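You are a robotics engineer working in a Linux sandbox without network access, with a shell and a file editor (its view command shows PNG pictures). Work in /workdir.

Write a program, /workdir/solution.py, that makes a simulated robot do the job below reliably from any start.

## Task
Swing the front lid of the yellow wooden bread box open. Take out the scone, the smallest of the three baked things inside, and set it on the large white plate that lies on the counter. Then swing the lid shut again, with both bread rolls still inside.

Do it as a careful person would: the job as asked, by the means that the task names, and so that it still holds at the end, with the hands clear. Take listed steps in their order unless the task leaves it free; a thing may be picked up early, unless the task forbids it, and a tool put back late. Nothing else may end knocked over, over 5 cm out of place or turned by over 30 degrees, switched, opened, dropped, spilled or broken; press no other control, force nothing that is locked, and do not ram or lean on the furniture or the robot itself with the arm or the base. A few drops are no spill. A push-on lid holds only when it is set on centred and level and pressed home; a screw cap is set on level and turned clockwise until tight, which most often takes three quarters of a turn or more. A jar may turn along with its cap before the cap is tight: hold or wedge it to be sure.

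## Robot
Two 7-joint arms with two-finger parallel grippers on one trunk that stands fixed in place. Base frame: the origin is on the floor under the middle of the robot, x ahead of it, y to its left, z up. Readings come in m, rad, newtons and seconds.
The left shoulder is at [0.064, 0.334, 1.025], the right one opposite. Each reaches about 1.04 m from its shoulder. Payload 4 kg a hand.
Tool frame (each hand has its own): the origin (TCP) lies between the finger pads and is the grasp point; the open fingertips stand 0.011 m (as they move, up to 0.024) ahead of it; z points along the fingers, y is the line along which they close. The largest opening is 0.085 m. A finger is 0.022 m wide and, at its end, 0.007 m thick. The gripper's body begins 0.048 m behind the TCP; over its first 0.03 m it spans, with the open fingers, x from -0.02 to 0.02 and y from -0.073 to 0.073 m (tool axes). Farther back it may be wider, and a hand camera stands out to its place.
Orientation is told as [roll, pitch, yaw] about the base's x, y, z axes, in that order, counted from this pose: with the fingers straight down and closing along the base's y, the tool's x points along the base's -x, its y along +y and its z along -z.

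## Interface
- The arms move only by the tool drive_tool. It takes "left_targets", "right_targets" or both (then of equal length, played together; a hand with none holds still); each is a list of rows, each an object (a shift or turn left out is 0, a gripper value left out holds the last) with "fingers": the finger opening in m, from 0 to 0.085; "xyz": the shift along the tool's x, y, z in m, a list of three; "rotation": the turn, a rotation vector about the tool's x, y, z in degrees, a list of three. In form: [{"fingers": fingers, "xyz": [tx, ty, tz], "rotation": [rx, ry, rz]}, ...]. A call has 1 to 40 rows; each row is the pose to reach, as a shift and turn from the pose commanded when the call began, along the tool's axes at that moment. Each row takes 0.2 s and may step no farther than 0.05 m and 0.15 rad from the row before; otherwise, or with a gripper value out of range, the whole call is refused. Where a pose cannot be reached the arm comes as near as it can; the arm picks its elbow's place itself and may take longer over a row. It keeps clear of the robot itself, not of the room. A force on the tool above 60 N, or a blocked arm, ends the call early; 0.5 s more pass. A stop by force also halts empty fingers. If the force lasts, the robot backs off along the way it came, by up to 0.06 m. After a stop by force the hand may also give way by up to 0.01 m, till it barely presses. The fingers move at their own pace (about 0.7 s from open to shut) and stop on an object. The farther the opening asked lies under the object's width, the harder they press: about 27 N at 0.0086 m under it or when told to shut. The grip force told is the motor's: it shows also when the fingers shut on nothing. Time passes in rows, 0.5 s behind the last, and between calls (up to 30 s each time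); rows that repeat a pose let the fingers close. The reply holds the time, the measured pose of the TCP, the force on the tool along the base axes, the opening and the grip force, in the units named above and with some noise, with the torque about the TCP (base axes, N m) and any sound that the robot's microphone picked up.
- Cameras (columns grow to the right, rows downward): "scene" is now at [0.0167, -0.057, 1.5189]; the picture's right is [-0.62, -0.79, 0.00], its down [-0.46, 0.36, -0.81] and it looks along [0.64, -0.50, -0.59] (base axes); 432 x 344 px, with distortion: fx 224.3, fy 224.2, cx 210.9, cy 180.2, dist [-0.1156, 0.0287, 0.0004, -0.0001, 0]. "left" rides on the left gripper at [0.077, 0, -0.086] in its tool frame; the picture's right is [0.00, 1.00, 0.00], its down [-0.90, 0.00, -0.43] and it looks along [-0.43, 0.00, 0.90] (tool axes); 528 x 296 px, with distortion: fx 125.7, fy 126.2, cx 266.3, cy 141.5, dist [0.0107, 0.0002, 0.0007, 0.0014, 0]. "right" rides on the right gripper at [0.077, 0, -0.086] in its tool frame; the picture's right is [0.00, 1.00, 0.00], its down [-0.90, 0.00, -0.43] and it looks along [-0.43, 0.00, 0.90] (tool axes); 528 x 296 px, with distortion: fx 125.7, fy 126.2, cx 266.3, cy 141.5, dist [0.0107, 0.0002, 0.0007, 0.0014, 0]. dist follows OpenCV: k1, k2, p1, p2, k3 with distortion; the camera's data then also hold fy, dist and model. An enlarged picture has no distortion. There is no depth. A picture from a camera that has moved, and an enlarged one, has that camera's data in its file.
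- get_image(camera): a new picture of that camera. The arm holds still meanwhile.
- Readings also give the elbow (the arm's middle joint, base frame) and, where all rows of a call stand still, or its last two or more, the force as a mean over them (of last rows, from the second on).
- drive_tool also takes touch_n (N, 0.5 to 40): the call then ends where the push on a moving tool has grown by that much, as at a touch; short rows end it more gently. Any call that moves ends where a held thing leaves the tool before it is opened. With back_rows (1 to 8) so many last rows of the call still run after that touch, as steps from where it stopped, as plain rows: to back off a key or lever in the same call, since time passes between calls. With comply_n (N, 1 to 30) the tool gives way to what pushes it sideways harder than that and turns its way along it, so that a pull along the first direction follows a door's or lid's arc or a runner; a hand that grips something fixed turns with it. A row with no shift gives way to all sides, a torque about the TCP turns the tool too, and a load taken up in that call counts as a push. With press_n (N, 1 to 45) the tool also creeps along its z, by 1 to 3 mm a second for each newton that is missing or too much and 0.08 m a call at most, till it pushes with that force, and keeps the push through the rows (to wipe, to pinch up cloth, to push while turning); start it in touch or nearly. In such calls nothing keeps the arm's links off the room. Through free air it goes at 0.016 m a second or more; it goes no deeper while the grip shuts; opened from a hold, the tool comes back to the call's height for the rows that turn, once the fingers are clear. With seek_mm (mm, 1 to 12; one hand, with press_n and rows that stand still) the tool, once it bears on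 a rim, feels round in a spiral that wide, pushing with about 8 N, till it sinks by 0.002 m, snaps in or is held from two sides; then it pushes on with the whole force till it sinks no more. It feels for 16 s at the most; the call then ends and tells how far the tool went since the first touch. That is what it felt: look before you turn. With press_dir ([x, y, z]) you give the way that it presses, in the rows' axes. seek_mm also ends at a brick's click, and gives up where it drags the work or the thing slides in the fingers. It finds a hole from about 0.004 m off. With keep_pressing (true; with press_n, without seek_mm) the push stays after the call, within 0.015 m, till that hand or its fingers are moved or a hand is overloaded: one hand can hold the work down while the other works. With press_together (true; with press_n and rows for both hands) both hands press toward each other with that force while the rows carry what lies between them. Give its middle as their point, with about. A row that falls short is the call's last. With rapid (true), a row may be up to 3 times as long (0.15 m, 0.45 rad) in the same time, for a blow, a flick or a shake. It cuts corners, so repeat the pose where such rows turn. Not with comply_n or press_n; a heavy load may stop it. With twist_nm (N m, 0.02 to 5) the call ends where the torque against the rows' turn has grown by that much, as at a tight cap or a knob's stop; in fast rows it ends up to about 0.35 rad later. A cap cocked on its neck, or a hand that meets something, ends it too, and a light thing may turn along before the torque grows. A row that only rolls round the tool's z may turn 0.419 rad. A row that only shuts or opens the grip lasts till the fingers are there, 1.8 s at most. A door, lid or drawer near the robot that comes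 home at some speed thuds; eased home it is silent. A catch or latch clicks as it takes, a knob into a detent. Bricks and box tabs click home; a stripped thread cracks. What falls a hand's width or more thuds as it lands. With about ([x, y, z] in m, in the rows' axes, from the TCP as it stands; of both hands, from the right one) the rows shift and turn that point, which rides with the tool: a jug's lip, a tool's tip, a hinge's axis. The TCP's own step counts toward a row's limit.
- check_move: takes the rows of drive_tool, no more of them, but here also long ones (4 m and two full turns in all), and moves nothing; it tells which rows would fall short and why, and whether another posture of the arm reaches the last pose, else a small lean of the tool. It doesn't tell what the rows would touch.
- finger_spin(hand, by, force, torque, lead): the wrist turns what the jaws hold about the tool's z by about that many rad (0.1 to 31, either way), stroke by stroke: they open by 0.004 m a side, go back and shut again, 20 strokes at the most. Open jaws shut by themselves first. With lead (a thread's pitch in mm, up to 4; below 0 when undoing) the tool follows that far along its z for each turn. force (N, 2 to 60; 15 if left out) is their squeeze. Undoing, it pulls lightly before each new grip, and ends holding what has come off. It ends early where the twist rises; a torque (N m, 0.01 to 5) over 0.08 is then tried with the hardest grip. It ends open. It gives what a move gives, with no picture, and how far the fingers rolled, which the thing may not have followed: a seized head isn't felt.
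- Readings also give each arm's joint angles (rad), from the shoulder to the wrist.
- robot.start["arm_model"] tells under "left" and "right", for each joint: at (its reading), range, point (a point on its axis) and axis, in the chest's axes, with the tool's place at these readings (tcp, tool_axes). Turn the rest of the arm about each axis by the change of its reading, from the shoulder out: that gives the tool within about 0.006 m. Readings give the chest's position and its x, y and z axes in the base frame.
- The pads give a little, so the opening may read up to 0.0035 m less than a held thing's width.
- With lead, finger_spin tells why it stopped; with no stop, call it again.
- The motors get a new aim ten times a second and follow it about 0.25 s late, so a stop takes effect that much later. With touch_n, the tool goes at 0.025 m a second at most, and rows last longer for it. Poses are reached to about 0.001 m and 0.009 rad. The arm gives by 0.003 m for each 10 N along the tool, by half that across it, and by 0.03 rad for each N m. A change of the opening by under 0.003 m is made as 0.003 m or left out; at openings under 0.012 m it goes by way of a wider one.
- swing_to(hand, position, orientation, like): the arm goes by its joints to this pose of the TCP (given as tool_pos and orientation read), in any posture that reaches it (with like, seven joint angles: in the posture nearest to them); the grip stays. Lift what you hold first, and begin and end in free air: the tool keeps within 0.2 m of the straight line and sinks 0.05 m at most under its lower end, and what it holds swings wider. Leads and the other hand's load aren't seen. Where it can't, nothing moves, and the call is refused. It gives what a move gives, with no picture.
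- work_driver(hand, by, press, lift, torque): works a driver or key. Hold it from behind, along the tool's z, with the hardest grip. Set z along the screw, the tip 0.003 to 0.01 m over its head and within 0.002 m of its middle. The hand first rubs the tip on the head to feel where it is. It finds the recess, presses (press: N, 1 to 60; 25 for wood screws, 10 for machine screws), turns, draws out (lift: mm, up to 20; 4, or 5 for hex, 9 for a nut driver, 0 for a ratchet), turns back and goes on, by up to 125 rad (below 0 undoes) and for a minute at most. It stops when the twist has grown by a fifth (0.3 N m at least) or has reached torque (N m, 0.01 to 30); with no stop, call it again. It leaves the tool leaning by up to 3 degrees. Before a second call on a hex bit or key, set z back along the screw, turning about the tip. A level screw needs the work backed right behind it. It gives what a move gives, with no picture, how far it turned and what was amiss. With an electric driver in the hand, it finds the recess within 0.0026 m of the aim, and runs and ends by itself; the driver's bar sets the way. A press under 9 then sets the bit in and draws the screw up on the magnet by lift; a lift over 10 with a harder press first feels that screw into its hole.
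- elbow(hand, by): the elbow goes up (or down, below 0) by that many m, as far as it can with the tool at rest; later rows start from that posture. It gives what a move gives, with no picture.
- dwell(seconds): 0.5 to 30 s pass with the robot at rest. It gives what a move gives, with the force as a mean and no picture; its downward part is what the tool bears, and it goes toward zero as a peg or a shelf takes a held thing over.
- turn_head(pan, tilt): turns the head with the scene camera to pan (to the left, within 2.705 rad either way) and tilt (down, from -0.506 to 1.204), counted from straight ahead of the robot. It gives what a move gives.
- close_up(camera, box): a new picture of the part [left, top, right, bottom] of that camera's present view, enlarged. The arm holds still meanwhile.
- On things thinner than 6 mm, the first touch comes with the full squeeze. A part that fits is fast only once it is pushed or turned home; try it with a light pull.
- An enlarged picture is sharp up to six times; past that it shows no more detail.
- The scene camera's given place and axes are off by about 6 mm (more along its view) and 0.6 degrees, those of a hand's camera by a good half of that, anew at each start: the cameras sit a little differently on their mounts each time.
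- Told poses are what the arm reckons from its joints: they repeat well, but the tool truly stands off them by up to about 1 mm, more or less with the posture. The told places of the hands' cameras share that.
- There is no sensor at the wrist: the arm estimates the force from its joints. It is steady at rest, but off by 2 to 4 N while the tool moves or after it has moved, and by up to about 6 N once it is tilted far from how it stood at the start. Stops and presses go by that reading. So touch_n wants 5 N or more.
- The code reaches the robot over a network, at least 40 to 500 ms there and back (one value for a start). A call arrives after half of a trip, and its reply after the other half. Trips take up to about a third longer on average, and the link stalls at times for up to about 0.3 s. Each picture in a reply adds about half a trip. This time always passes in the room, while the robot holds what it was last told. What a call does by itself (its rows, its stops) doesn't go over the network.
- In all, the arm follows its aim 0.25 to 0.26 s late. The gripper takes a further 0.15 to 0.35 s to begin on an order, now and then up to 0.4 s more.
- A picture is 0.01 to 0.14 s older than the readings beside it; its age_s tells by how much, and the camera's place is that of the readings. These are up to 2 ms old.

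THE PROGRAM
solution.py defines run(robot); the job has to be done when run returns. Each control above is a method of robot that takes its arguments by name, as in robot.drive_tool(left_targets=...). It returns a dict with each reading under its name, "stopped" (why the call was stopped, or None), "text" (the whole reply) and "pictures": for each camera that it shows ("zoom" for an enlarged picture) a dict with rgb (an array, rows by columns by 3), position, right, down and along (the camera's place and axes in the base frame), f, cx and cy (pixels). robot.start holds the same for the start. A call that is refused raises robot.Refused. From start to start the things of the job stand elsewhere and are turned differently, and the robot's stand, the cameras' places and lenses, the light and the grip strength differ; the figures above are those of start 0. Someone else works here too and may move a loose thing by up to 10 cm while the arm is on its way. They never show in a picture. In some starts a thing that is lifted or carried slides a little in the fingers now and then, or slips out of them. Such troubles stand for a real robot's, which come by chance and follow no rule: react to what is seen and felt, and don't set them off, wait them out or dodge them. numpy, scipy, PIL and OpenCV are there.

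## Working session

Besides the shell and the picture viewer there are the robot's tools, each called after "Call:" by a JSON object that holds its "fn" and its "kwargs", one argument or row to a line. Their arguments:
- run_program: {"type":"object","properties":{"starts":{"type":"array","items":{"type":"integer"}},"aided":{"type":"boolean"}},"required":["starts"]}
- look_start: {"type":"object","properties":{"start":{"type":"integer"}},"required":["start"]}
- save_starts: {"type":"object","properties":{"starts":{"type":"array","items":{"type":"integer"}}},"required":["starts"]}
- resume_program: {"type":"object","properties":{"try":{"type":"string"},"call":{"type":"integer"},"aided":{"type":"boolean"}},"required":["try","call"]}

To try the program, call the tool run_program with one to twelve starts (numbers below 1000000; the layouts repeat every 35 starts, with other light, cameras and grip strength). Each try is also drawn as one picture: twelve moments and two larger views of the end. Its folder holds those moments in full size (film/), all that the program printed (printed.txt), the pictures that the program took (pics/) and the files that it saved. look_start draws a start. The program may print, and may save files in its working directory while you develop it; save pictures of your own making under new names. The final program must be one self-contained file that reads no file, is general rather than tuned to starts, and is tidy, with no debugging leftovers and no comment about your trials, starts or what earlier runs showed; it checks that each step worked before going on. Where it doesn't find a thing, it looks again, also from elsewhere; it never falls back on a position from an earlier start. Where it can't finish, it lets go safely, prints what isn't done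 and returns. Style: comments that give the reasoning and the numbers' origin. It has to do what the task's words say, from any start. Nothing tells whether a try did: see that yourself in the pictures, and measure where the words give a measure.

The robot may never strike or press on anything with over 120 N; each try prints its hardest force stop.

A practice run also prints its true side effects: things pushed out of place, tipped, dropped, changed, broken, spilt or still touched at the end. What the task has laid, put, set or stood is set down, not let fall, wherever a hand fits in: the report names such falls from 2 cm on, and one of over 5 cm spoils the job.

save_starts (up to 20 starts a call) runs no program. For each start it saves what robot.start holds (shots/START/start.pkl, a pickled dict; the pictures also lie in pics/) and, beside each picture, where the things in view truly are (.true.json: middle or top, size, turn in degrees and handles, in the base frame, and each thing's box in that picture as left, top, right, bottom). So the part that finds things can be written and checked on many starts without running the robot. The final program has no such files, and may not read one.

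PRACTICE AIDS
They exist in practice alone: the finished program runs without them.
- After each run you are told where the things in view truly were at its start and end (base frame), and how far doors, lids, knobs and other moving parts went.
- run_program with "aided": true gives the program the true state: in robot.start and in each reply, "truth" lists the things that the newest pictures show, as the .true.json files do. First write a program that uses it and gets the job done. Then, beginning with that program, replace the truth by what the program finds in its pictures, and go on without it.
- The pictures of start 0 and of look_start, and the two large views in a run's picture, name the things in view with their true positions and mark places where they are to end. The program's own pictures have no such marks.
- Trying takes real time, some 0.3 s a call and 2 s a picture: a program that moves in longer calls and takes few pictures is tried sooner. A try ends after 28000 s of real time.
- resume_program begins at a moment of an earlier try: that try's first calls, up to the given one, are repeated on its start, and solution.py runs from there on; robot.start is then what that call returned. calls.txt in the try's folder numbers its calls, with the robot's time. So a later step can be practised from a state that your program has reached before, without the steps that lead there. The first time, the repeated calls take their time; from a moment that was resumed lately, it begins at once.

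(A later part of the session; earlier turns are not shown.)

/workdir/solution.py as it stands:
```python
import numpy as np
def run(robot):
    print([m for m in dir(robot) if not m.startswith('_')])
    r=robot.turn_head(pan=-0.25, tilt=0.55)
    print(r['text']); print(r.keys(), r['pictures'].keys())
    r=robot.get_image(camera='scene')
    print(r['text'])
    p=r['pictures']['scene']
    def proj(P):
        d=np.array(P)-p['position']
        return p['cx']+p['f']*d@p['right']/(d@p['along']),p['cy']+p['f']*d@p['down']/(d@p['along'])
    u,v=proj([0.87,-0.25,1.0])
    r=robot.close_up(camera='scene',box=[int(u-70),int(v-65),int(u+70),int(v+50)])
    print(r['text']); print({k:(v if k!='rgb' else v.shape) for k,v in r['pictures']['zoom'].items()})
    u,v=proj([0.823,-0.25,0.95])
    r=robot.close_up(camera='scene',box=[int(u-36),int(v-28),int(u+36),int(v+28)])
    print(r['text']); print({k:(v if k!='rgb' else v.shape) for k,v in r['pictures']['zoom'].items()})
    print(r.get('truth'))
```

```bash
cd /workdir; ls -R runs/004_start6; cat runs/004_start6/calls.txt; head -3 runs/004_start6/printed.txt; python3 -c "
import cv2,glob,numpy as np
fs=sorted(glob.glob('runs/004_start6/pics/*zoom*.png'))
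cv2.imwrite('view/a.png',np.hstack([cv2.resize(cv2.imread(f),None,fx=2,fy=2,interpolation=cv2.INTER_CUBIC) for f in fs]))"
```

```text
runs/004_start6:
calls.txt
film
film.png
pics
printed.txt
solution.py

runs/004_start6/film:
00_0s.png
01_0s.png
02_0s.png
03_2s.png
04_2s.png
05_2s.png
06_2s.png
07_2s.png
08_2s.png
09_3s.png
10_3s.png
11_3s.png

runs/004_start6/pics:
000_left.json
000_left.png
000_right.json
000_right.png
000_scene.json
000_scene.png
002_scene.json
002_scene.png
003_zoom.json
003_zoom.png
004_zoom.json
004_zoom.png
1 1.3 s turn_head
2 1.6 s get_image
3 2.0 s close_up
4 2.5 s close_up
['Refused', 'start']
time_s: 1.3
left_tool_pos: [0.3686, 0.0744, 1.2096]
```

View /workdir/view/a.png

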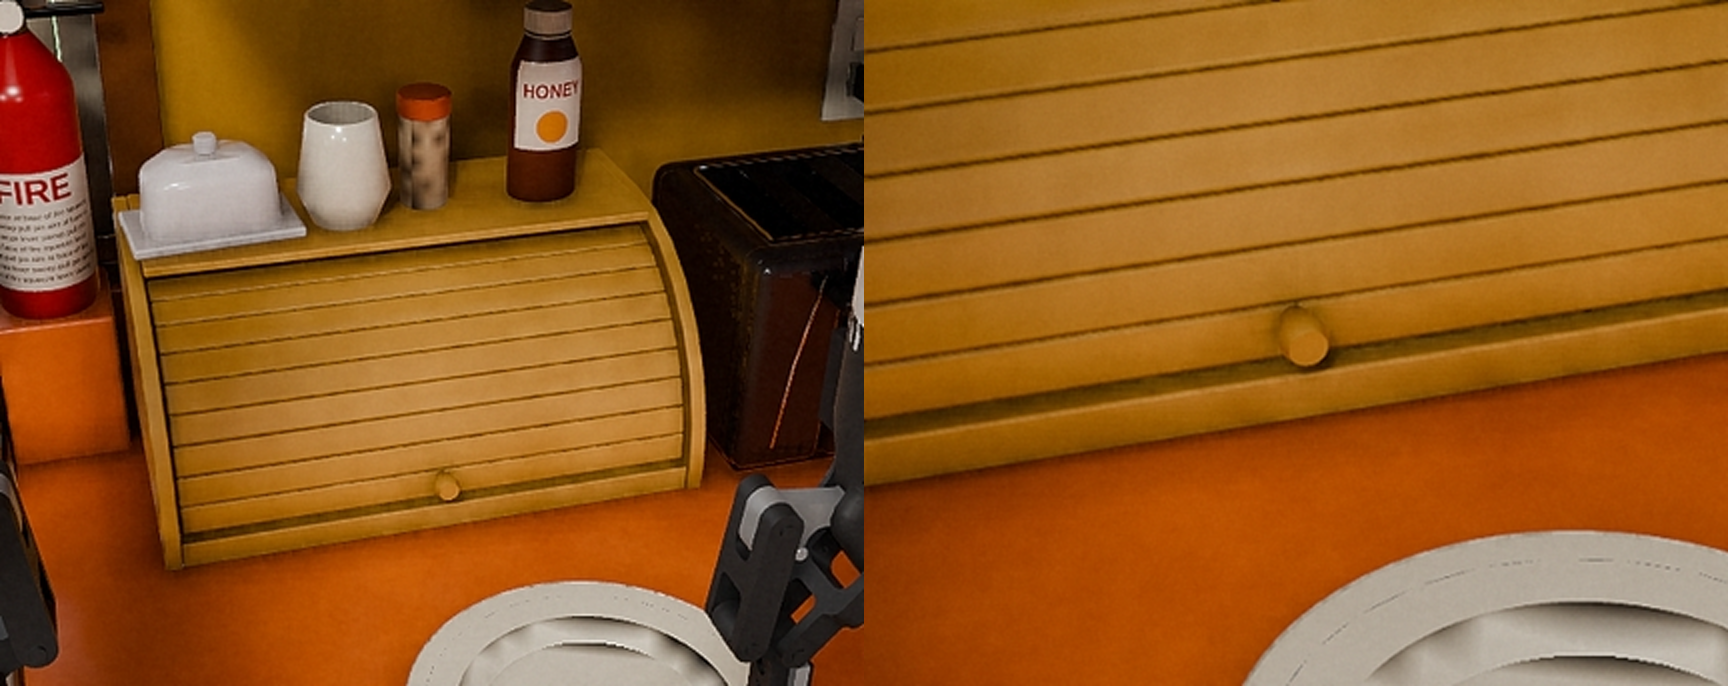

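View /workdir/runs/004_start6/film.png

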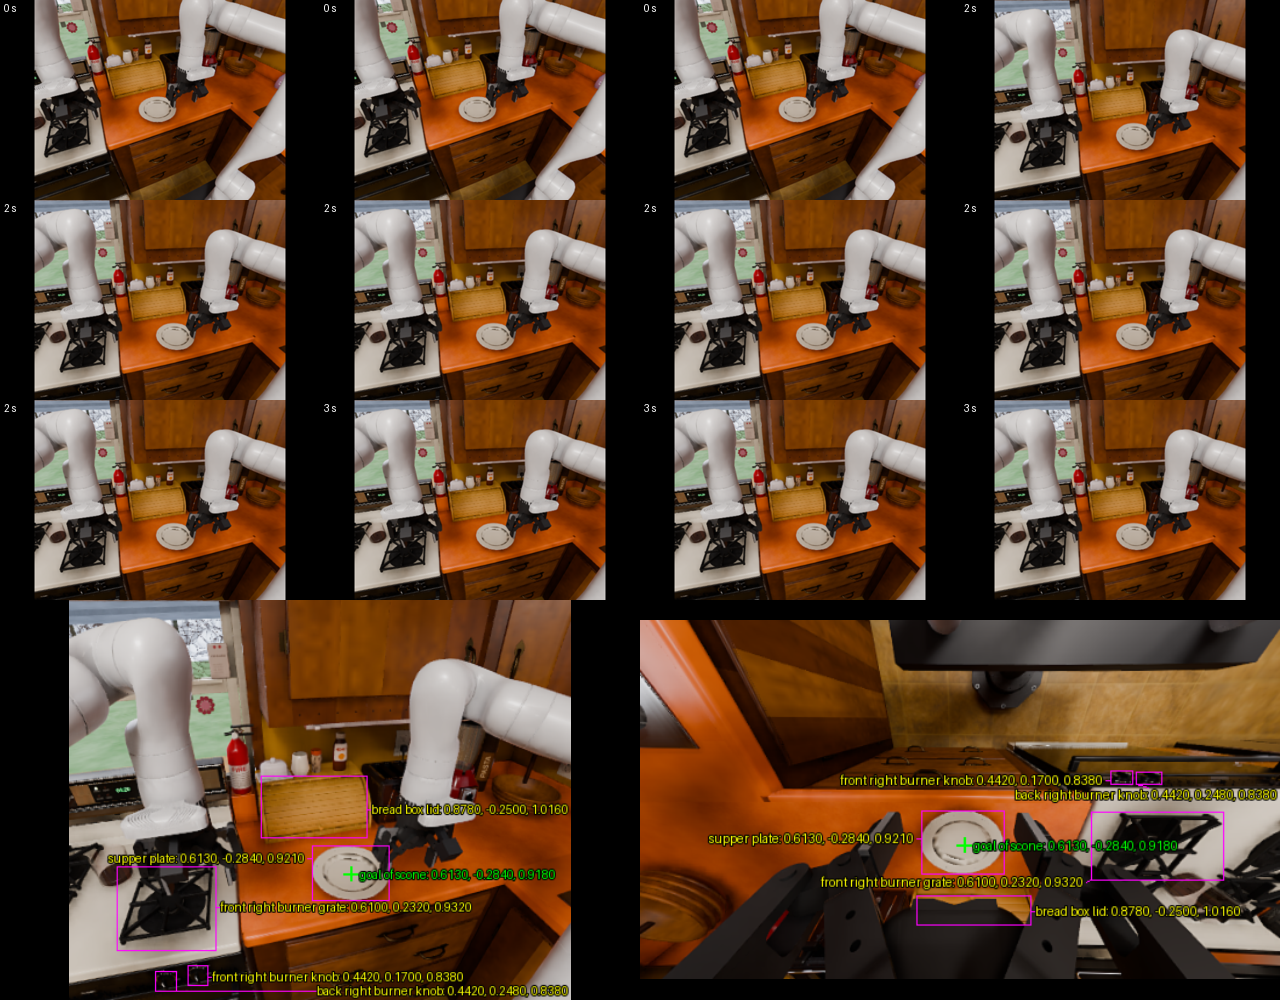

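```bash
cd /workdir; cat > tools/kin.py <<'E'
import pickle, numpy as np
from scipy.spatial.transform import Rotation as Rot
def fk(m,q,chest=np.array([0,0,1.0246])):
    R=np.eye(3); t=np.zeros(3); pts=[]; axs=[]
    for a,p,ax,qi in zip(m['at'],m['point'],m['axis'],q):
        p=np.array(p); ax=np.array(ax)/np.linalg.norm(ax)
        pts.append(R@p+t+chest); axs.append(R@ax)
        Ri=Rot.from_rotvec(ax*(qi-a)).as_matrix()
        t=t+R@(p-Ri@p); R=R@Ri
    return R@np.array(m['tcp'])+t+chest, R@np.array(m['tool_axes']).T, np.array(pts), np.array(axs)
def ik(m,q0,p,R,it=200):
    q=np.array(q0,float); lo,hi=np.array(m['range']).T
    for _ in range(it):
        pp,RR,pts,axs=fk(m,q)
        e=np.r_[p-pp,0.3*Rot.from_matrix(R@RR.T).as_rotvec()]
        if np.linalg.norm(e)<1e-4: break
        J=np.vstack([np.cross(axs,pp-pts).T,0.3*axs.T])
        dq=J.T@np.linalg.solve(J@J.T+1e-4*np.eye(6),e)
        dq*=min(1,0.2/np.abs(dq).max())
        q=np.clip(q+dq,lo,hi)
    return q,np.linalg.norm(e)
def fwd(pitch,yaw=0,roll=0):
    """fingers ahead, pitch deg below level, camera on top"""
    a=np.radians(pitch)
    z=np.array([np.cos(a),0,-np.sin(a)]); x=np.array([np.sin(a),0,np.cos(a)])
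    return Rot.from_euler('z',yaw,degrees=True).as_matrix()@np.c_[x,np.cross(z,x),z]@Rot.from_euler('z',roll,degrees=True).as_matrix()
if __name__=='__main__':
    np.set_printoptions(precision=3,suppress=True,linewidth=150)
    for i in range(35):
        s=pickle.load(open(f'shots/{i}/start.pkl','rb'))
        print(i,s['right_joint angles'],s['right_elbow'],s['left_joint angles'], s['pictures']['right']['f'],s['pictures']['scene']['f'],s['pictures']['right']['rgb'].shape,s['pictures']['scene']['rgb'].shape)
    m=pickle.load(open(f'shots/0/start.pkl','rb'))['arm_model']['right']
    p,R,pts,axs=fk(m,np.zeros(7)); print(p,R,pts,axs,sep='\n')
E
python3 tools/kin.py
```

```text
0 [1.346, -0.269, 0.658, 1.33, 0.178, 2.019, 2.515] [0.042, -0.4359, 1.4322] [0.756, 0.634, 0.044, 0.564, -0.028, 1.944, 2.41] 125.7 224.3 (296, 528, 3) (344, 432, 3)
1 [-1.096, 0.284, -1.655, 1.44, 0.288, 1.721, 2.625] [0.0997, -0.436, 1.4299] [0.534, 0.469, -0.187, 0.86, 0.087, 1.82, 2.461] 125.7 227.3 (296, 528, 3) (344, 432, 3)
2 [1.937, -0.492, 1.056, 1.408, 0.459, 1.951, 2.386] [0.137, -0.508, 1.3979] [0.735, 0.592, 0.042, 0.637, -0.024, 1.913, 2.435] 125.7 252.7 (296, 528, 3) (344, 432, 3)
3 [2.053, -0.426, 1.239, 1.386, 0.421, 1.876, 2.429] [0.1458, -0.4751, 1.41] [0.623, 0.529, -0.115, 0.754, 0.061, 1.861, 2.435] 125.7 231.9 (296, 528, 3) (344, 432, 3)
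4 [1.627, -0.384, 0.99, 1.375, 0.346, 1.963, 2.602] [0.0768, -0.4819, 1.4169] [0.675, 0.559, -0.054, 0.696, 0.031, 1.885, 2.423] 125.7 216.0 (296, 528, 3) (344, 432, 3)
5 [1.086, 0.311, 1.635, 1.4, -0.314, 1.752, -2.648] [0.133, -0.2171, 1.424] [0.644, 0.22, -0.065, 1.215, 0.014, 1.709, 2.436] 125.7 232.3 (296, 528, 3) (344, 432, 3)
6 [1.909, -0.422, 1.178, 1.515, 0.398, 1.78, 2.464] [0.1242, -0.484, 1.4111] [0.677, 0.237, -0.016, 1.059, 0.003, 1.847, 2.45] 125.7 244.2 (296, 528, 3) (344, 432, 3)
7 [-0.874, 0.298, -1.501, 1.389, 0.302, 1.724, 2.566] [0.1271, -0.4271, 1.4288] [0.696, 0.276, -0.038, 1.025, 0.01, 1.841, 2.412] 125.7 248.2 (296, 528, 3) (344, 432, 3)
8 [1.773, -0.456, 1.031, 1.494, 0.403, 1.866, 2.473] [0.105, -0.5049, 1.4051] [0.667, 0.552, -0.058, 0.712, 0.031, 1.878, 2.436] 125.7 196.8 (296, 528, 3) (344, 432, 3)
9 [-1.564, -0.314, -1.009, 1.417, -0.271, 1.885, -2.649] [0.0511, -0.195, 1.423] [0.806, 0.291, 0.131, 0.962, -0.04, 1.89, 2.449] 125.7 240.9 (296, 528, 3) (344, 432, 3)
10 [1.559, -0.393, 0.951, 1.447, 0.337, 1.915, 2.613] [0.066, -0.487, 1.415] [0.611, 0.485, -0.068, 0.824, 0.033, 1.833, 2.478] 125.7 258.8 (296, 528, 3) (344, 432, 3)
11 [1.878, -0.459, 1.042, 1.361, 0.433, 1.986, 2.44] [0.1233, -0.5, 1.405] [0.569, 0.475, -0.129, 0.845, 0.059, 1.824, 2.471] 125.7 264.6 (296, 528, 3) (344, 432, 3)
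12 [0.525, 0.216, 1.119, 1.326, -0.197, 1.716, -2.587] [0.1479, -0.2899, 1.4341] [0.653, 0.52, -0.038, 0.764, 0.019, 1.857, 2.461] 125.7 239.0 (296, 528, 3) (344, 432, 3)
13 [1.089, 0.307, 1.639, 1.401, -0.312, 1.752, -2.646] [0.1331, -0.218, 1.4239] [0.74, 0.241, 0.042, 1.185, -0.01, 1.716, 2.442] 125.7 245.0 (296, 528, 3) (344, 432, 3)
14 [1.904, -0.429, 1.131, 1.419, 0.407, 1.888, 2.464] [0.1239, -0.488, 1.4101] [0.546, 0.49, -0.204, 0.826, 0.098, 1.833, 2.442] 125.7 240.6 (296, 528, 3) (344, 432, 3)
15 [1.71, -0.422, 1.011, 1.447, 0.377, 1.906, 2.529] [0.0921, -0.4948, 1.4111] [0.799, 0.307, 0.112, 0.908, -0.037, 1.927, 2.438] 125.7 244.2 (296, 528, 3) (344, 432, 3)
16 [1.883, -0.461, 1.042, 1.363, 0.435, 1.986, 2.436] [0.1241, -0.5011, 1.4041] [0.473, 0.464, -0.274, 0.784, 0.129, 1.906, 2.464] 125.7 197.8 (296, 528, 3) (344, 432, 3)
17 [1.948, -0.361, 1.279, 1.489, 0.353, 1.751, 2.519] [0.1221, -0.4589, 1.421] [0.627, 0.478, -0.026, 0.833, 0.012, 1.829, 2.494] 125.7 208.8 (296, 528, 3) (344, 432, 3)
18 [1.51, -0.38, 0.946, 1.487, 0.319, 1.869, 2.635] [0.059, -0.481, 1.4172] [0.782, 0.417, -0.033, 0.719, 0.012, 2.005, 2.328] 125.7 207.3 (296, 528, 3) (344, 432, 3)
19 [1.08, 0.314, 1.632, 1.396, -0.318, 1.754, -2.651] [0.1351, -0.216, 1.423] [0.698, 0.237, -0.012, 1.19, 0.002, 1.714, 2.433] 125.7 227.9 (296, 528, 3) (344, 432, 3)
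20 [1.618, -0.227, 1.185, 1.456, 0.213, 1.766, 2.742] [0.073, -0.4179, 1.436] [0.723, 0.564, 0.059, 0.688, -0.033, 1.89, 2.459] 125.7 233.0 (296, 528, 3) (344, 432, 3)
21 [1.881, -0.18, 1.452, 1.365, 0.182, 1.792, 2.752] [0.0911, -0.3922, 1.44] [0.454, 0.45, -0.298, 0.901, 0.131, 1.806, 2.45] 125.7 235.4 (296, 528, 3) (344, 432, 3)
22 [1.426, -0.262, 1.012, 1.492, 0.227, 1.784, 2.763] [0.053, -0.434, 1.433] [0.717, 0.583, 0.014, 0.656, -0.009, 1.904, 2.435] 125.7 210.0 (296, 528, 3) (344, 432, 3)
23 [1.658, -0.41, 0.997, 1.45, 0.36, 1.899, 2.562] [0.0821, -0.4916, 1.4128] [0.571, 0.473, -0.124, 0.846, 0.058, 1.824, 2.473] 125.7 237.2 (296, 528, 3) (344, 432, 3)
24 [-1.532, -0.311, -0.944, 1.424, -0.267, 1.892, -2.613] [0.0471, -0.1971, 1.424] [0.682, 0.651, -0.213, 0.546, 0.136, 1.95, 2.339] 125.7 195.8 (296, 528, 3) (344, 432, 3)
25 [1.122, 0.283, 1.674, 1.422, -0.284, 1.742, -2.635] [0.1249, -0.224, 1.4269] [0.778, 0.401, -0.019, 0.744, 0.007, 1.995, 2.346] 125.7 212.6 (296, 528, 3) (344, 432, 3)
26 [2.129, -0.469, 1.236, 1.396, 0.464, 1.874, 2.361] [0.166, -0.482, 1.403] [0.78, 0.358, 0.023, 0.829, -0.009, 1.957, 2.381] 125.7 204.1 (296, 528, 3) (344, 432, 3)
27 [1.08, 0.316, 1.628, 1.395, -0.321, 1.756, -2.651] [0.1349, -0.215, 1.4229] [0.628, 0.475, -0.017, 0.84, 0.009, 1.827, 2.501] 125.7 199.3 (296, 528, 3) (344, 432, 3)
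28 [-0.895, 0.298, -1.518, 1.393, 0.302, 1.724, 2.569] [0.125, -0.4291, 1.429] [0.749, 0.248, 0.047, 1.176, -0.01, 1.719, 2.436] 125.7 212.2 (296, 528, 3) (344, 432, 3)
29 [1.344, -0.171, 0.74, 1.421, 0.119, 1.845, 2.56] [0.0524, -0.397, 1.4402] [0.698, 0.291, -0.047, 0.967, 0.014, 1.881, 2.403] 125.7 256.9 (296, 528, 3) (344, 432, 3)
30 [2.042, -0.407, 1.237, 1.323, 0.408, 1.927, 2.459] [0.1421, -0.4689, 1.4139] [0.515, 0.457, -0.183, 0.801, 0.086, 1.888, 2.489] 125.7 200.4 (296, 528, 3) (344, 432, 3)
31 [-1.742, -0.408, -1.208, 1.471, -0.393, 1.803, -2.674] [0.08, -0.158, 1.4081] [0.593, 0.463, -0.066, 0.86, 0.031, 1.819, 2.496] 125.7 245.7 (296, 528, 3) (344, 432, 3)
32 [1.405, -0.168, 0.787, 1.276, 0.129, 1.979, 2.567] [0.0561, -0.396, 1.44] [0.703, 0.305, -0.04, 0.909, 0.014, 1.927, 2.403] 125.7 251.9 (296, 528, 3) (344, 432, 3)
33 [1.653, -0.295, 1.121, 1.379, 0.279, 1.881, 2.677] [0.079, -0.4451, 1.4292] [0.578, 0.469, -0.066, 0.744, 0.031, 1.929, 2.515] 125.7 200.1 (296, 528, 3) (344, 432, 3)
34 [-1.103, 0.318, -1.705, 1.445, 0.319, 1.731, 2.587] [0.1049, -0.4479, 1.4259] [0.894, 0.37, 0.255, 0.777, -0.099, 2.004, 2.443] 125.7 194.3 (296, 528, 3) (344, 432, 3)
[ 0.06  -0.329  2.069]
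[[-1. -0. -0.]
 [ 0. -1. -0.]
 [-0. -0.  1.]]
[[ 0.06  -0.33   0.896]
 [ 0.06  -0.335  1.025]
 [ 0.06  -0.342  1.235]
 [ 0.06  -0.335  1.445]
 [ 0.06  -0.329  1.654]
 [ 0.06  -0.329  1.76 ]
 [ 0.06  -0.329  1.927]]
[[ 0.  0.  1.]
 [-0.  1.  0.]
 [-0.  0. -1.]
 [-0.  1. -0.]
 [ 0. -0. -1.]
 [-0.  1. -0.]
 [ 0.  0. -1.]]
```

```bash
cd /workdir; cat > tools/base.py <<'E'
import numpy as np, cv2
from scipy.spatial.transform import Rotation as Rot
np.set_printoptions(precision=4,suppress=True,linewidth=160)
DOWN=np.diag([-1.,1.,-1.])
def ahead(pitch,yaw=0,roll=0):
    a=np.radians(pitch)
    z=np.array([np.cos(a),0,-np.sin(a)]); x=np.array([np.sin(a),0,np.cos(a)])
    return Rot.from_euler('z',yaw,degrees=True).as_matrix()@np.c_[x,np.cross(z,x),z]@Rot.from_euler('z',roll,degrees=True).as_matrix()
def to_rpy(R): return Rot.from_matrix(R@DOWN.T).as_euler('xyz').tolist()
def from_rpy(o): return Rot.from_euler('xyz',o).as_matrix()@DOWN
class Arm:
    def __init__(s,robot,hand='right'):
        s.robot=robot; s.hand=hand; s.last=robot.start; s.sync()
    def pose(s): return np.array(s.last[s.hand+'_tool_pos']),from_rpy(s.last[s.hand+'_orientation'])
    def sync(s): s.p,s.R=s.pose()
    def call(s,name,**k):
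        r=getattr(s.robot,name)(**k)
        if s.hand+'_tool_pos' in r: s.last=r
        return r
    def show(s,tag=''):
        r=s.last;h=s.hand
        p,R=s.pose()
        lid=[t['now'] for t in r.get('truth',[]) if t['name']=='bread box lid']
        print(tag,'t',r['time_s'],p,'err',(p-s.p)*1000,Rot.from_matrix(R@s.R.T).as_rotvec(degrees=True).round(1),'F',r[h+'_force'],'M',r[h+'_moment'],'w',r[h+'_grip_width'],r[h+'_gripper_force'],'q',r[h+'_joint angles'],r['stopped'],lid,[l for l in r['text'].split('\n') if not l.startswith(('left_','right_','chest','head','time_s'))])
    def path(s,poses,fingers=None,step=0.03,turn=0.12,hold=0,**k):
        pts=[]; p0,R0=s.p,s.R
        for p,R in poses:
            p=np.array(p,float); rv=Rot.from_matrix(R0.T@R).as_rotvec()
            n=max(1,int(np.ceil(max(np.linalg.norm(p-p0)/step,np.linalg.norm(rv)/turn)-1e-6)))
            pts+=[(p0+(p-p0)*i/n,R0@Rot.from_rotvec(rv*i/n).as_matrix()) for i in range(1,n+1)]
            p0,R0=p,R
        pts+=[pts[-1]]*hold
        for i in range(0,len(pts),40):
            rows=[]
            for p,R in pts[i:i+40]:
                row={'xyz':(s.R.T@(p-s.p)).tolist(),'rotation':Rot.from_matrix(s.R.T@R).as_rotvec(degrees=True).tolist()}
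                if fingers is not None: row['fingers']=float(fingers)
                rows.append(row)
            r=s.call('drive_tool',**{s.hand+'_targets':rows},**k)
            if r['stopped']: s.sync(); return r
            s.p,s.R=p,R
        return r
    def move(s,p,R=None,**k): return s.path([(p,s.R if R is None else R)],**k)
    def swing(s,p,R,like=None):
        k={} if like is None else {'like':list(like)}
        r=s.call('swing_to',hand=s.hand,position=list(map(float,p)),orientation=to_rpy(R),**k)
        s.p,s.R=np.array(p,float),R
        return r
def truth(r,name):
    for t in r.get('truth',[]):
        if t['name']==name: return t
def proj(p,P):
    d=np.array(P)-p['position']
    x,y=d@p['right']/(d@p['along']),d@p['down']/(d@p['along'])
    if 'dist' in p:
        r2=x*x+y*y; k=1+p['dist'][0]*r2+p['dist'][1]*r2*r2; x,y=x*k,y*k
    return p['cx']+p['f']*x,p['cy']+p['f']*y
def zoom_at(robot,cam,pic,P,hw):
    u,v=proj(pic,P); H,W=pic['rgb'].shape[:2]; hh=hw*H/W
    u=np.clip(u,hw,W-hw); v=np.clip(v,hh,H-hh)
    return robot.close_up(camera=cam,box=[int(u-hw),int(v-hh),int(u+hw),int(v+hh)])
E
cat > tools/e1.py <<'E'
def run(robot):
    A=Arm(robot)
    knob=np.array(truth(robot.start,'bread box lid')['handles'][0]); piv=np.array(truth(robot.start,'bread box lid')['pivot'])
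    A.swing([0.55,knob[1],1.15],ahead(40),like=[0,0.1,0,1.9,0,0.3,0]); A.show('swing')
    r=A.move([0.70,knob[1],1.02],ahead(25)); A.show('look'); print(r['pictures'].keys())
    robot.turn_head(pan=-0.3,tilt=0.55)
    r=robot.get_image(camera='right'); zoom_at(robot,'right',r['pictures']['right'],knob,90)
    R=ahead(25)
    A.move(knob-0.04*R[:,2],R,fingers=0.04); A.show('pre')
    r=robot.get_image(camera='right'); zoom_at(robot,'right',r['pictures']['right'],knob,60)
    A.move(knob-0.012*R[:,2],R,touch_n=6); A.show('at')
    r=robot.get_image(camera='right'); zoom_at(robot,'right',r['pictures']['right'],knob,60)
    A.move(knob+0.01*R[:,2],R,touch_n=6,step=0.002); A.show('touch')
    r=robot.get_image(camera='right'); zoom_at(robot,'right',r['pictures']['right'],knob,60)
    r=robot.get_image(camera='scene'); zoom_at(robot,'scene',r['pictures']['scene'],knob,70)
E
cat tools/base.py tools/e1.py > solution.py
cat > tools/tile.py <<'E'
import sys,cv2,numpy as np,glob
out=sys.argv[1]; cols=int(sys.argv[2]); sc=float(sys.argv[3]); fs=sys.argv[4:]
ims=[cv2.resize(cv2.imread(f),None,fx=sc,fy=sc,interpolation=cv2.INTER_CUBIC if sc>1 else cv2.INTER_AREA) for f in fs]
H=max(i.shape[0] for i in ims); W=max(i.shape[1] for i in ims)
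rows=(len(ims)+cols-1)//cols
M=np.zeros((rows*H,cols*W,3),np.uint8)
for k,(im,f) in enumerate(zip(ims,fs)):
    y,x=k//cols*H,k%cols*W
    M[y:y+im.shape[0],x:x+im.shape[1]]=im
    p=f.split('/'); cv2.putText(M,(p[1] if len(p)>2 else '')+' '+p[-1][:-4],(x+3,y+14),0,0.45,(0,255,0),1)
cv2.imwrite(out,M)
E
```

```text
(no output)
```

Call:
{"fn": "run_program", "kwargs": {
  "starts": [6],
  "aided": true
}}

```text
start 6: the program ran to its end; ended at 24 s after 16 calls; force stops 0; side effects: breadbox lid is still touched; picture: runs/005_start6/film.png
truly, at the start (base frame, m): bread box lid middle [0.878, -0.25, 1.016], turned to -0.0 degrees (shut 0.0, open 50.0); supper plate middle [0.613, -0.284, 0.921], turned -113.0 degrees; front right burner knob middle [0.442, 0.17, 0.838], turned to 0.0 degrees (shut 0.0, open 200.0); front right burner grate middle [0.61, 0.232, 0.932], turned -90.0 degrees; back right burner knob middle [0.442, 0.248, 0.838], turned to 0.0 degrees (shut 0.0, open 200.0)
truly, at the end (base frame, m): bread box lid middle [0.878, -0.25, 1.016], turned to -0.0 degrees (shut 0.0, open 50.0); supper plate middle [0.613, -0.284, 0.921], turned -113.0 degrees; bread box middle [0.95, -0.25, 1.001], turned -90.0 degrees; creamer middle [0.985, -0.215, 1.131], turned -90.0 degrees; toothpick jar middle [1.0, -0.28, 1.134], turned -90.0 degrees; butter dish middle [0.99, -0.117, 1.095], turned -86.0 degrees; butter dish cover middle [0.99, -0.117, 1.131], turned -86.0 degrees; corner chest top drawer middle [0.685, -0.399, 0.752], slid to 0.0 (shut 0.0, open 0.4); honey bottle middle [0.99, -0.37, 1.163], turned -90.0 degrees; left toaster lever middle [0.886, -0.546, 1.046], slid to -0.0 (shut 0.0, open 0.066); toast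 shade dial middle [0.815, -0.605, 0.96], turned to 0.0 degrees (shut 0.0, open 240.0); toaster middle [0.925, -0.605, 1.003], turned -90.0 degrees; fire extinguisher middle [1.032, -0.008, 1.148], turned -90.0 degrees; front right burner knob middle [0.442, 0.17, 0.838], turned to 0.0 degrees (shut 0.0, open 200.0); front right burner grate middle [0.61, 0.232, 0.932], turned -90.0 degrees; back right burner knob middle [0.442, 0.248, 0.838], turned to 0.0 degrees (shut 0.0, open 200.0)
truly, parts that move: bread box lid turns from 0 (shut) to 50 (open) degrees: -0 at the start, -0 to -0 on the way, -0 at the end; front right burner knob turns from 0 (shut) to 200 (open) degrees: 0 at the start, 0 to 0 on the way, 0 at the end; back right burner knob turns from 0 (shut) to 200 (open) degrees: 0 at the start, 0 to 0 on the way, 0 at the end; cabinet light switch slides from 0 (shut) to 14 (open) mm: 0 at the start, 0 to 0 on the way, 0 at the end; corner chest top drawer slides from 0 (shut) to 400 (open) mm: 0 at the start, 0 to 0 on the way, 0 at the end; left toaster lever slides from 0 (shut) to 66 (open) mm: -0 at the start, -0 to -0 on the way, -0 at the end; toast shade dial turns from 0 (shut) to 240 (open) degrees: 0 at the start, 0 to 0 on the way, 0 at the end; left cancel key slides from 0 (shut) to 3 (open) mm: -0 at the start, -0 to -0 on the way, -0 at the end
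swing t 9.6 [ 0.5498 -0.2501  1.1498] err [-0.2 -0.1 -0.2] [ 0.  -0.   0.1] F [-0.4, 0.0, 0.6] M [0.22, 0.25, -0.04] w 0.0852 0.0 q [0.017, -0.079, -0.257, 1.953, 0.454, 0.454, -0.606] None [-0.0] []
look t 13.0 [ 0.7005 -0.25    1.0199] err [ 0.5  0.  -0.1] [-0.   0.2 -0.1] F [0.1, 0.2, 0.0] M [0.14, 0.14, 0.1] w 0.0852 0.1 q [-0.236, 0.538, -0.627, 2.039, 2.452, 0.684, -2.416] None [-0.0] ["right joints allow a turn about the tool's z of: [2.443, -6.283]"]
dict_keys([])
pre t 17.0 [ 0.7873 -0.2495  0.9662] err [ 0.5523  0.5    -0.7047] [-0.1  0.3 -0.2] F [-1.2, -0.1, 0.6] M [0.13, 0.18, -0.19] w 0.0403 0.0 q [-0.19, 0.778, -0.574, 1.798, 2.517, 0.677, -2.356] None [-0.0] ["right joints allow a turn about the tool's z of: [2.443, -6.283]"]
at t 19.9 [ 0.812  -0.2498  0.9551] err [-0.1243  0.2     0.0286] [-0.1  0.3 -0.3] F [0.5, 0.7, 0.9] M [0.19, 0.34, -0.05] w 0.0403 0.0 q [-0.178, 0.833, -0.56, 1.716, 2.517, 0.651, -2.328] None [-0.0] ["right joints allow a turn about the tool's z of: [2.443, -6.283]"]
touch t 22.1 [ 0.8124 -0.2499  0.9554] err [0. 0. 0.] [0. 0. 0.] F [-0.7, 0.3, 0.1] M [0.23, 0.08, -0.08] w 0.0403 0.3 q [-0.18, 0.834, -0.564, 1.716, 2.519, 0.653, -2.327] stopped in row 3 (right hand): the force on the tool changed by as much as was asked; the commanded pose now lies on the row's line, as far along as the tool got [-0.0] ["right joints allow a turn about the tool's z of: [2.443, -6.283]", "stopped in row 3 (right hand): the force on the tool changed by as much as was asked; the commanded pose now lies on the row's line, as far along as the tool got"]
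```

```bash
cd /workdir; ls runs/005_start6/pics/*.png; python3 tools/tile.py view/a.png 3 1.1 $(ls runs/005_start6/pics/*.png | grep -v 000_)
```

```text
runs/005_start6/pics/000_left.png
runs/005_start6/pics/000_right.png
runs/005_start6/pics/000_scene.png
runs/005_start6/pics/005_right.png
runs/005_start6/pics/007_zoom.png
runs/005_start6/pics/009_right.png
runs/005_start6/pics/010_zoom.png
runs/005_start6/pics/013_right.png
runs/005_start6/pics/014_zoom.png
runs/005_start6/pics/016_right.png
runs/005_start6/pics/017_zoom.png
runs/005_start6/pics/018_scene.png
runs/005_start6/pics/019_zoom.png
```

View /workdir/view/a.png

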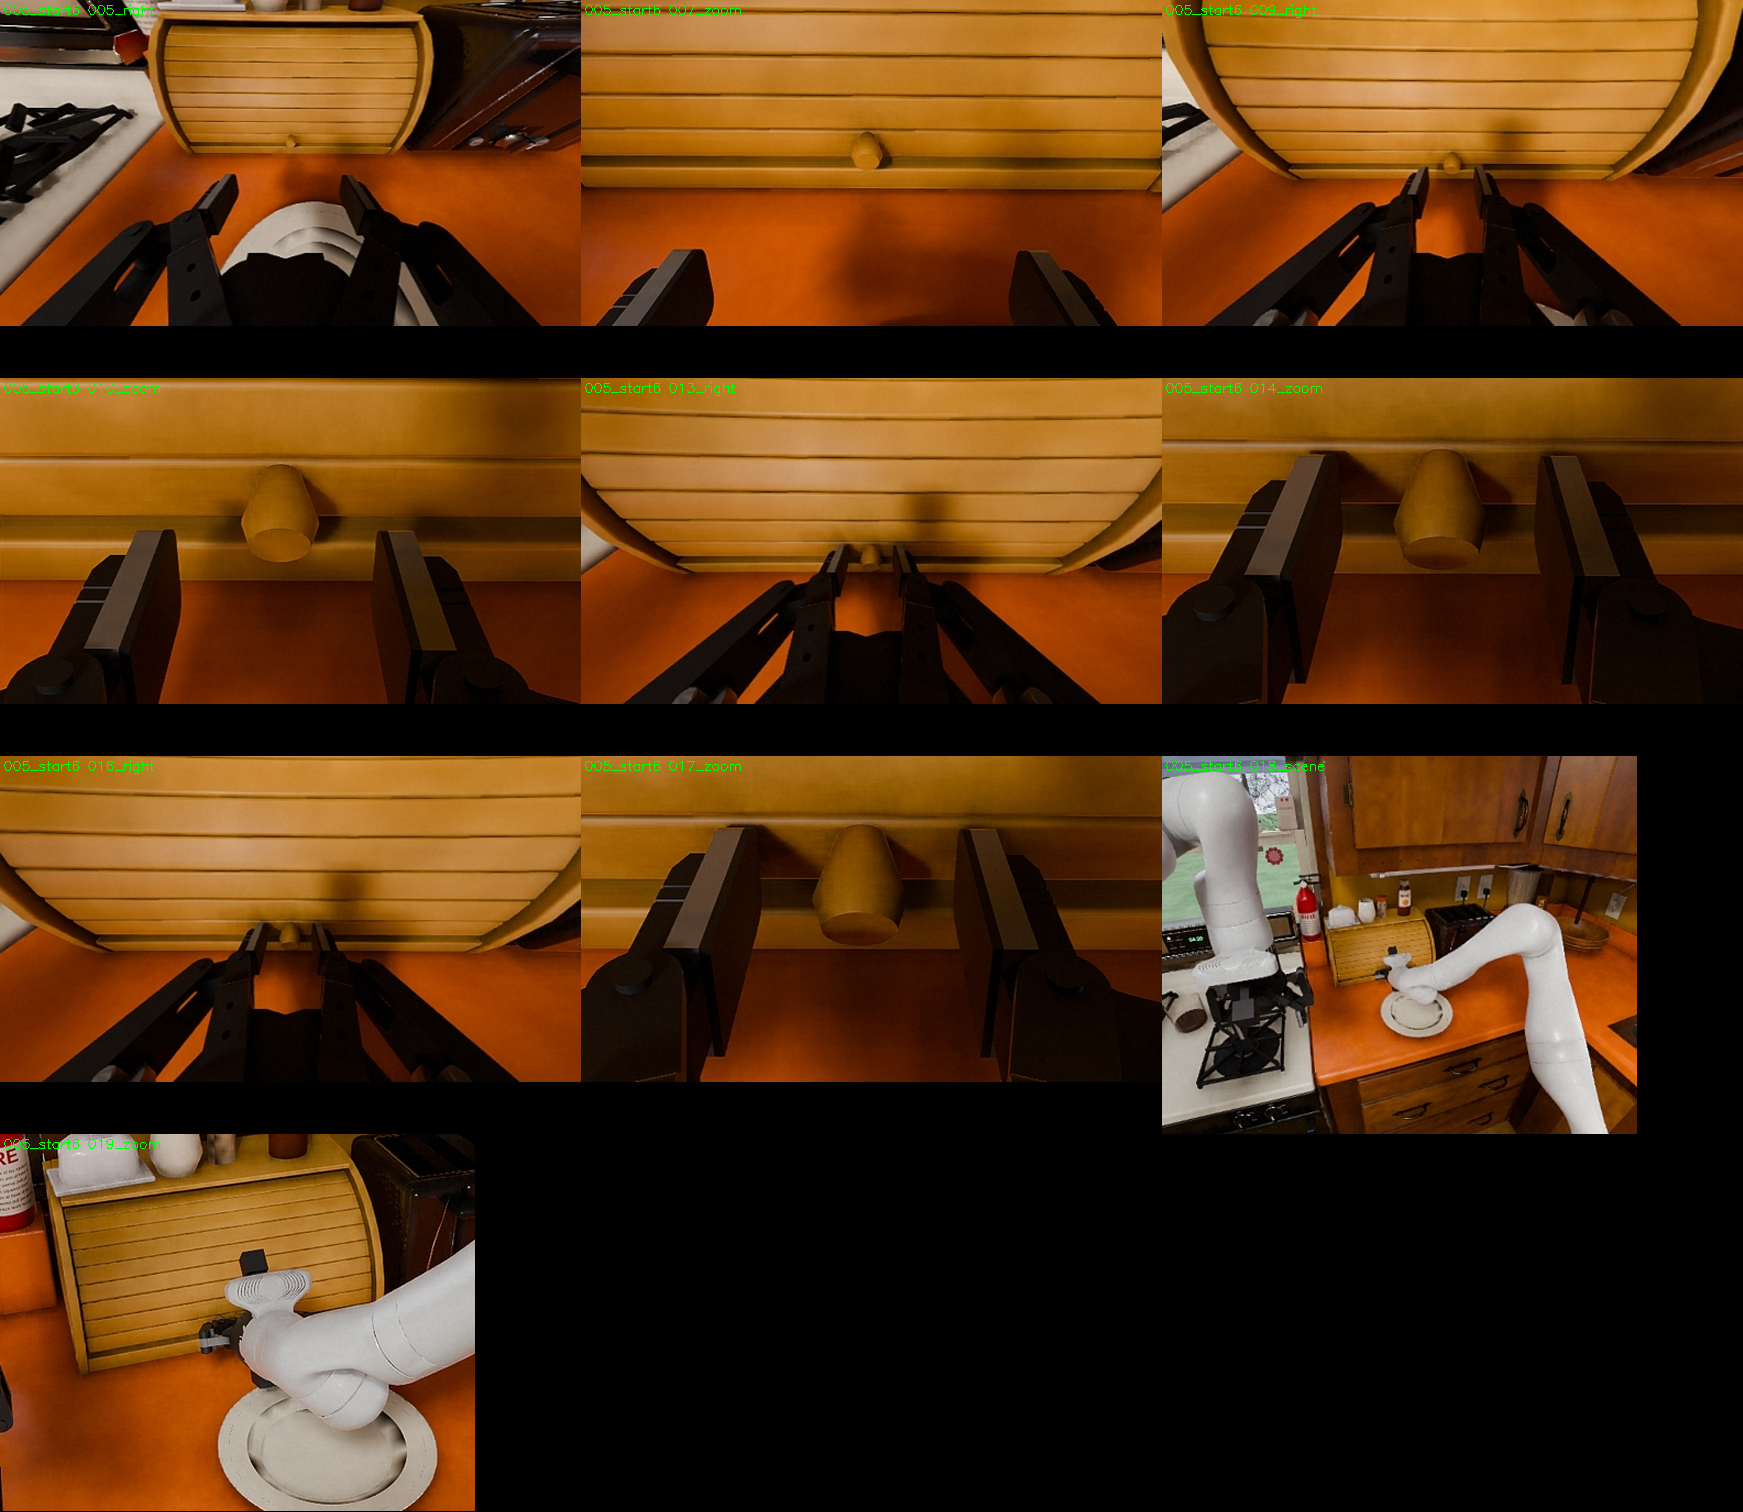

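```bash
cd /workdir; cat > tools/e2.py <<'E'
def run(robot):
    A=Arm(robot)
    knob=np.array(truth(robot.start,'bread box lid')['handles'][0]); piv=np.array(truth(robot.start,'bread box lid')['pivot'])
    A.swing([0.55,knob[1],1.15],ahead(40),like=[0,0.1,0,1.9,0,0.3,0]); A.show('swing')
    def pose(a,back=0.015):
        k=piv+Rot.from_euler('y',a,degrees=True).apply(knob-piv)
        R=ahead(25+a*0.5)
        return k-back*R[:,2],R
    A.path([([0.70,knob[1],1.02],ahead(25)),pose(0,0.04)],fingers=0.04); A.show('pre')
    A.move(*pose(0),step=0.01); A.show('at')
    A.move(*pose(0),fingers=0.01,hold=3); A.show('grip')
    for a in [2,5,10,20,30,40,45,48,50]:
        r=A.move(*pose(a),step=0.008,hold=2); A.show(f'a{a}')
        if r['stopped']: break
    r=robot.get_image(camera='right')
    r=robot.get_image(camera='scene'); zoom_at(robot,'scene',r['pictures']['scene'],knob,90)
    A.move(A.p,fingers=0.04,hold=2); A.show('open')
    A.move(*pose(50,0.07)); A.show('back')
    A.move([0.76,knob[1],1.0],ahead(25),fingers=0.085); A.show('look')
    r=robot.get_image(camera='right'); zoom_at(robot,'right',r['pictures']['right'],knob+[0.08,0,0.03],150)
    for t in r['truth']: print(t)
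    A.move([0.70,knob[1],0.98],ahead(15)); A.show('look')
    r=robot.get_image(camera='right'); zoom_at(robot,'right',r['pictures']['right'],knob+[0.08,0,0.03],120)
    r=robot.get_image(camera='scene'); zoom_at(robot,'scene',r['pictures']['scene'],knob+[0.08,0,0.03],60)
E
cat tools/base.py tools/e2.py > solution.py
```

```text
(no output)
```

Call:
{"fn": "run_program", "kwargs": {
  "starts": [6],
  "aided": true
}}

```text
start 6: the program ran to its end; ended at 46 s after 26 calls; force stops 0; side effects: none; picture: runs/006_start6/film.png
truly, at the start (base frame, m): bread box lid middle [0.878, -0.25, 1.016], turned to -0.0 degrees (shut 0.0, open 50.0); supper plate middle [0.613, -0.284, 0.921], turned -113.0 degrees; front right burner knob middle [0.442, 0.17, 0.838], turned to 0.0 degrees (shut 0.0, open 200.0); front right burner grate middle [0.61, 0.232, 0.932], turned -90.0 degrees; back right burner knob middle [0.442, 0.248, 0.838], turned to 0.0 degrees (shut 0.0, open 200.0)
truly, at the end (base frame, m): bread box lid middle [0.98, -0.25, 1.068], turned to 50.0 degrees (shut 0.0, open 50.0); scone middle [0.97, -0.14, 0.954], turned -90.0 degrees; supper plate middle [0.613, -0.284, 0.921], turned -113.0 degrees; bread roll middle [0.97, -0.25, 0.953]; corner chest top drawer middle [0.685, -0.399, 0.752], slid to 0.0 (shut 0.0, open 0.4); bread box middle [0.95, -0.25, 1.001], turned -90.0 degrees; bread roll middle [0.97, -0.36, 0.953]; creamer middle [0.985, -0.215, 1.131], turned -90.0 degrees; left cancel key middle [0.822, -0.555, 0.955], slid to -0.0 (shut 0.0, open 0.003); butter dish middle [0.99, -0.117, 1.095], turned -86.0 degrees; toothpick jar middle [1.0, -0.28, 1.134], turned -90.0 degrees; cabinet light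 switch middle [0.802, -0.23, 1.313], slid to 0.0 (shut 0.0, open 0.014); butter dish cover middle [0.99, -0.117, 1.131], turned -86.0 degrees; left toaster lever middle [0.886, -0.546, 1.046], slid to -0.0 (shut 0.0, open 0.066); honey bottle middle [0.99, -0.37, 1.163], turned -90.0 degrees; toast shade dial middle [0.815, -0.605, 0.96], turned to 0.0 degrees (shut 0.0, open 240.0)
truly, parts that move: bread box lid turns from 0 (shut) to 50 (open) degrees: -0 at the start, -0 to 50 on the way, 50 at the end; front right burner knob turns from 0 (shut) to 200 (open) degrees: 0 at the start, 0 to 0 on the way, 0 at the end; back right burner knob turns from 0 (shut) to 200 (open) degrees: 0 at the start, 0 to 0 on the way, 0 at the end; cabinet light switch slides from 0 (shut) to 14 (open) mm: 0 at the start, 0 to 0 on the way, 0 at the end; corner chest top drawer slides from 0 (shut) to 400 (open) mm: 0 at the start, 0 to 0 on the way, 0 at the end; left toaster lever slides from 0 (shut) to 66 (open) mm: -0 at the start, -0 to -0 on the way, -0 at the end; toast shade dial turns from 0 (shut) to 240 (open) degrees: 0 at the start, 0 to 0 on the way, 0 at the end; extinguisher lever turns from 0 (shut) to 14 (open) degrees: -0 at the start, -0 to -0 on the way, -0 at the end
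e': [0.23, 0.23, 0.022], 'yaw': -113.0, 'tilt': 0, 'foot_top_z': [0.91, 0.932]}
{'name': 'bread roll', 'centre': [0.97, -0.25, 0.953], 'corners': [[1.007, -0.276, 0.948], [0.996, -0.213, 0.947], [0.935, -0.225, 0.942], [0.945, -0.288, 0.946]], 'top_z': 0.984}
{'name': 'bread box', 'centre': [0.95, -0.25, 1.001], 'size': [0.4, 0.245, 0.181], 'yaw': -90.0, 'tilt': 0, 'foot_top_z': [0.91, 1.091]}
{'name': 'bread roll', 'centre': [0.97, -0.36, 0.953], 'corners': [[1.014, -0.348, 0.947], [0.959, -0.318, 0.942], [0.926, -0.373, 0.946], [0.981, -0.403, 0.948]], 'top_z': 0.984}
{'name': 'creamer', 'centre': [0.985, -0.215, 1.131], 'size': [0.07, 0.068, 0.08], 'yaw': -90.0, 'tilt': 0, 'foot_top_z': [1.091, 1.171]}
{'name': 'toothpick jar', 'centre': [1.0, -0.28, 1.134], 'size': [0.04, 0.04, 0.086], 'yaw': -90.0, 'tilt': 0, 'foot_top_z': [1.091, 1.177]}
{'name': 'butter dish', 'centre': [0.99, -0.117, 1.095], 'size': [0.125, 0.075, 0.008], 'yaw': -86.0, 'tilt': 0, 'foot_top_z': [1.091, 1.099]}
{'name': 'butter dish cover', 'centre': [0.99, -0.117, 1.131], 'size': [0.1, 0.062, 0.064], 'yaw': -86.0, 'tilt': 0, 'foot_top_z': [1.099, 1.163]}
{'name': 'corner chest top drawer', 'centre': [0.685, -0.399, 0.752], 'handles': [[0.445, -0.399, 0.772]], 'moves': 'slides', 'axis': [-1.0, 0.0, 0.0], 'now': 0.0, 'shut_open': [0.0, 0.4]}
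{'name': 'honey bottle', 'centre': [0.99, -0.37, 1.163], 'size': [0.054, 0.04, 0.145], 'yaw': -90.0, 'tilt': 0, 'foot_top_z': [1.091, 1.236]}
{'name': 'left cancel key', 'centre': [0.822, -0.555, 0.955], 'handles': [[0.818, -0.555, 0.955]], 'moves': 'slides', 'axis': [1.0, 0.0, 0.0], 'now': -0.0, 'shut_open': [0.0, 0.003]}
{'name': 'cabinet light switch', 'centre': [0.802, -0.23, 1.313], 'handles': [[0.799, -0.23, 1.313]], 'moves': 'slides', 'axis': [0.0, -1.0, 0.0], 'now': 0.0, 'shut_open': [0.0, 0.014]}
{'name': 'left toaster lever', 'centre': [0.886, -0.546, 1.046], 'handles': [[0.808, -0.546, 1.072]], 'moves': 'slides', 'axis': [0.0, 0.0, -1.0], 'now': -0.0, 'shut_open': [0.0, 0.066]}
{'name': 'toast shade dial', 'centre': [0.815, -0.605, 0.96], 'handles': [[0.806, -0.605, 0.96]], 'moves': 'turns', 'axis': [1.0, 0.0, 0.0], 'pivot': [0.824, -0.605, 0.96], 'now': 0.0, 'shut_open': [0.0, 240.0]}
look t 43.7 [ 0.7002 -0.2502  0.9799] err [ 0.2 -0.2 -0.1] [-0. -0.  0.] F [1.8, 0.8, 1.8] M [0.2, 0.5, -0.09] w 0.0852 0.2 q [1.025, 1.082, 1.285, 2.21, 0.257, -0.99, -1.14] None [50.0] ["right joints allow a turn about the tool's z of: [5.585, -5.76]"]
```

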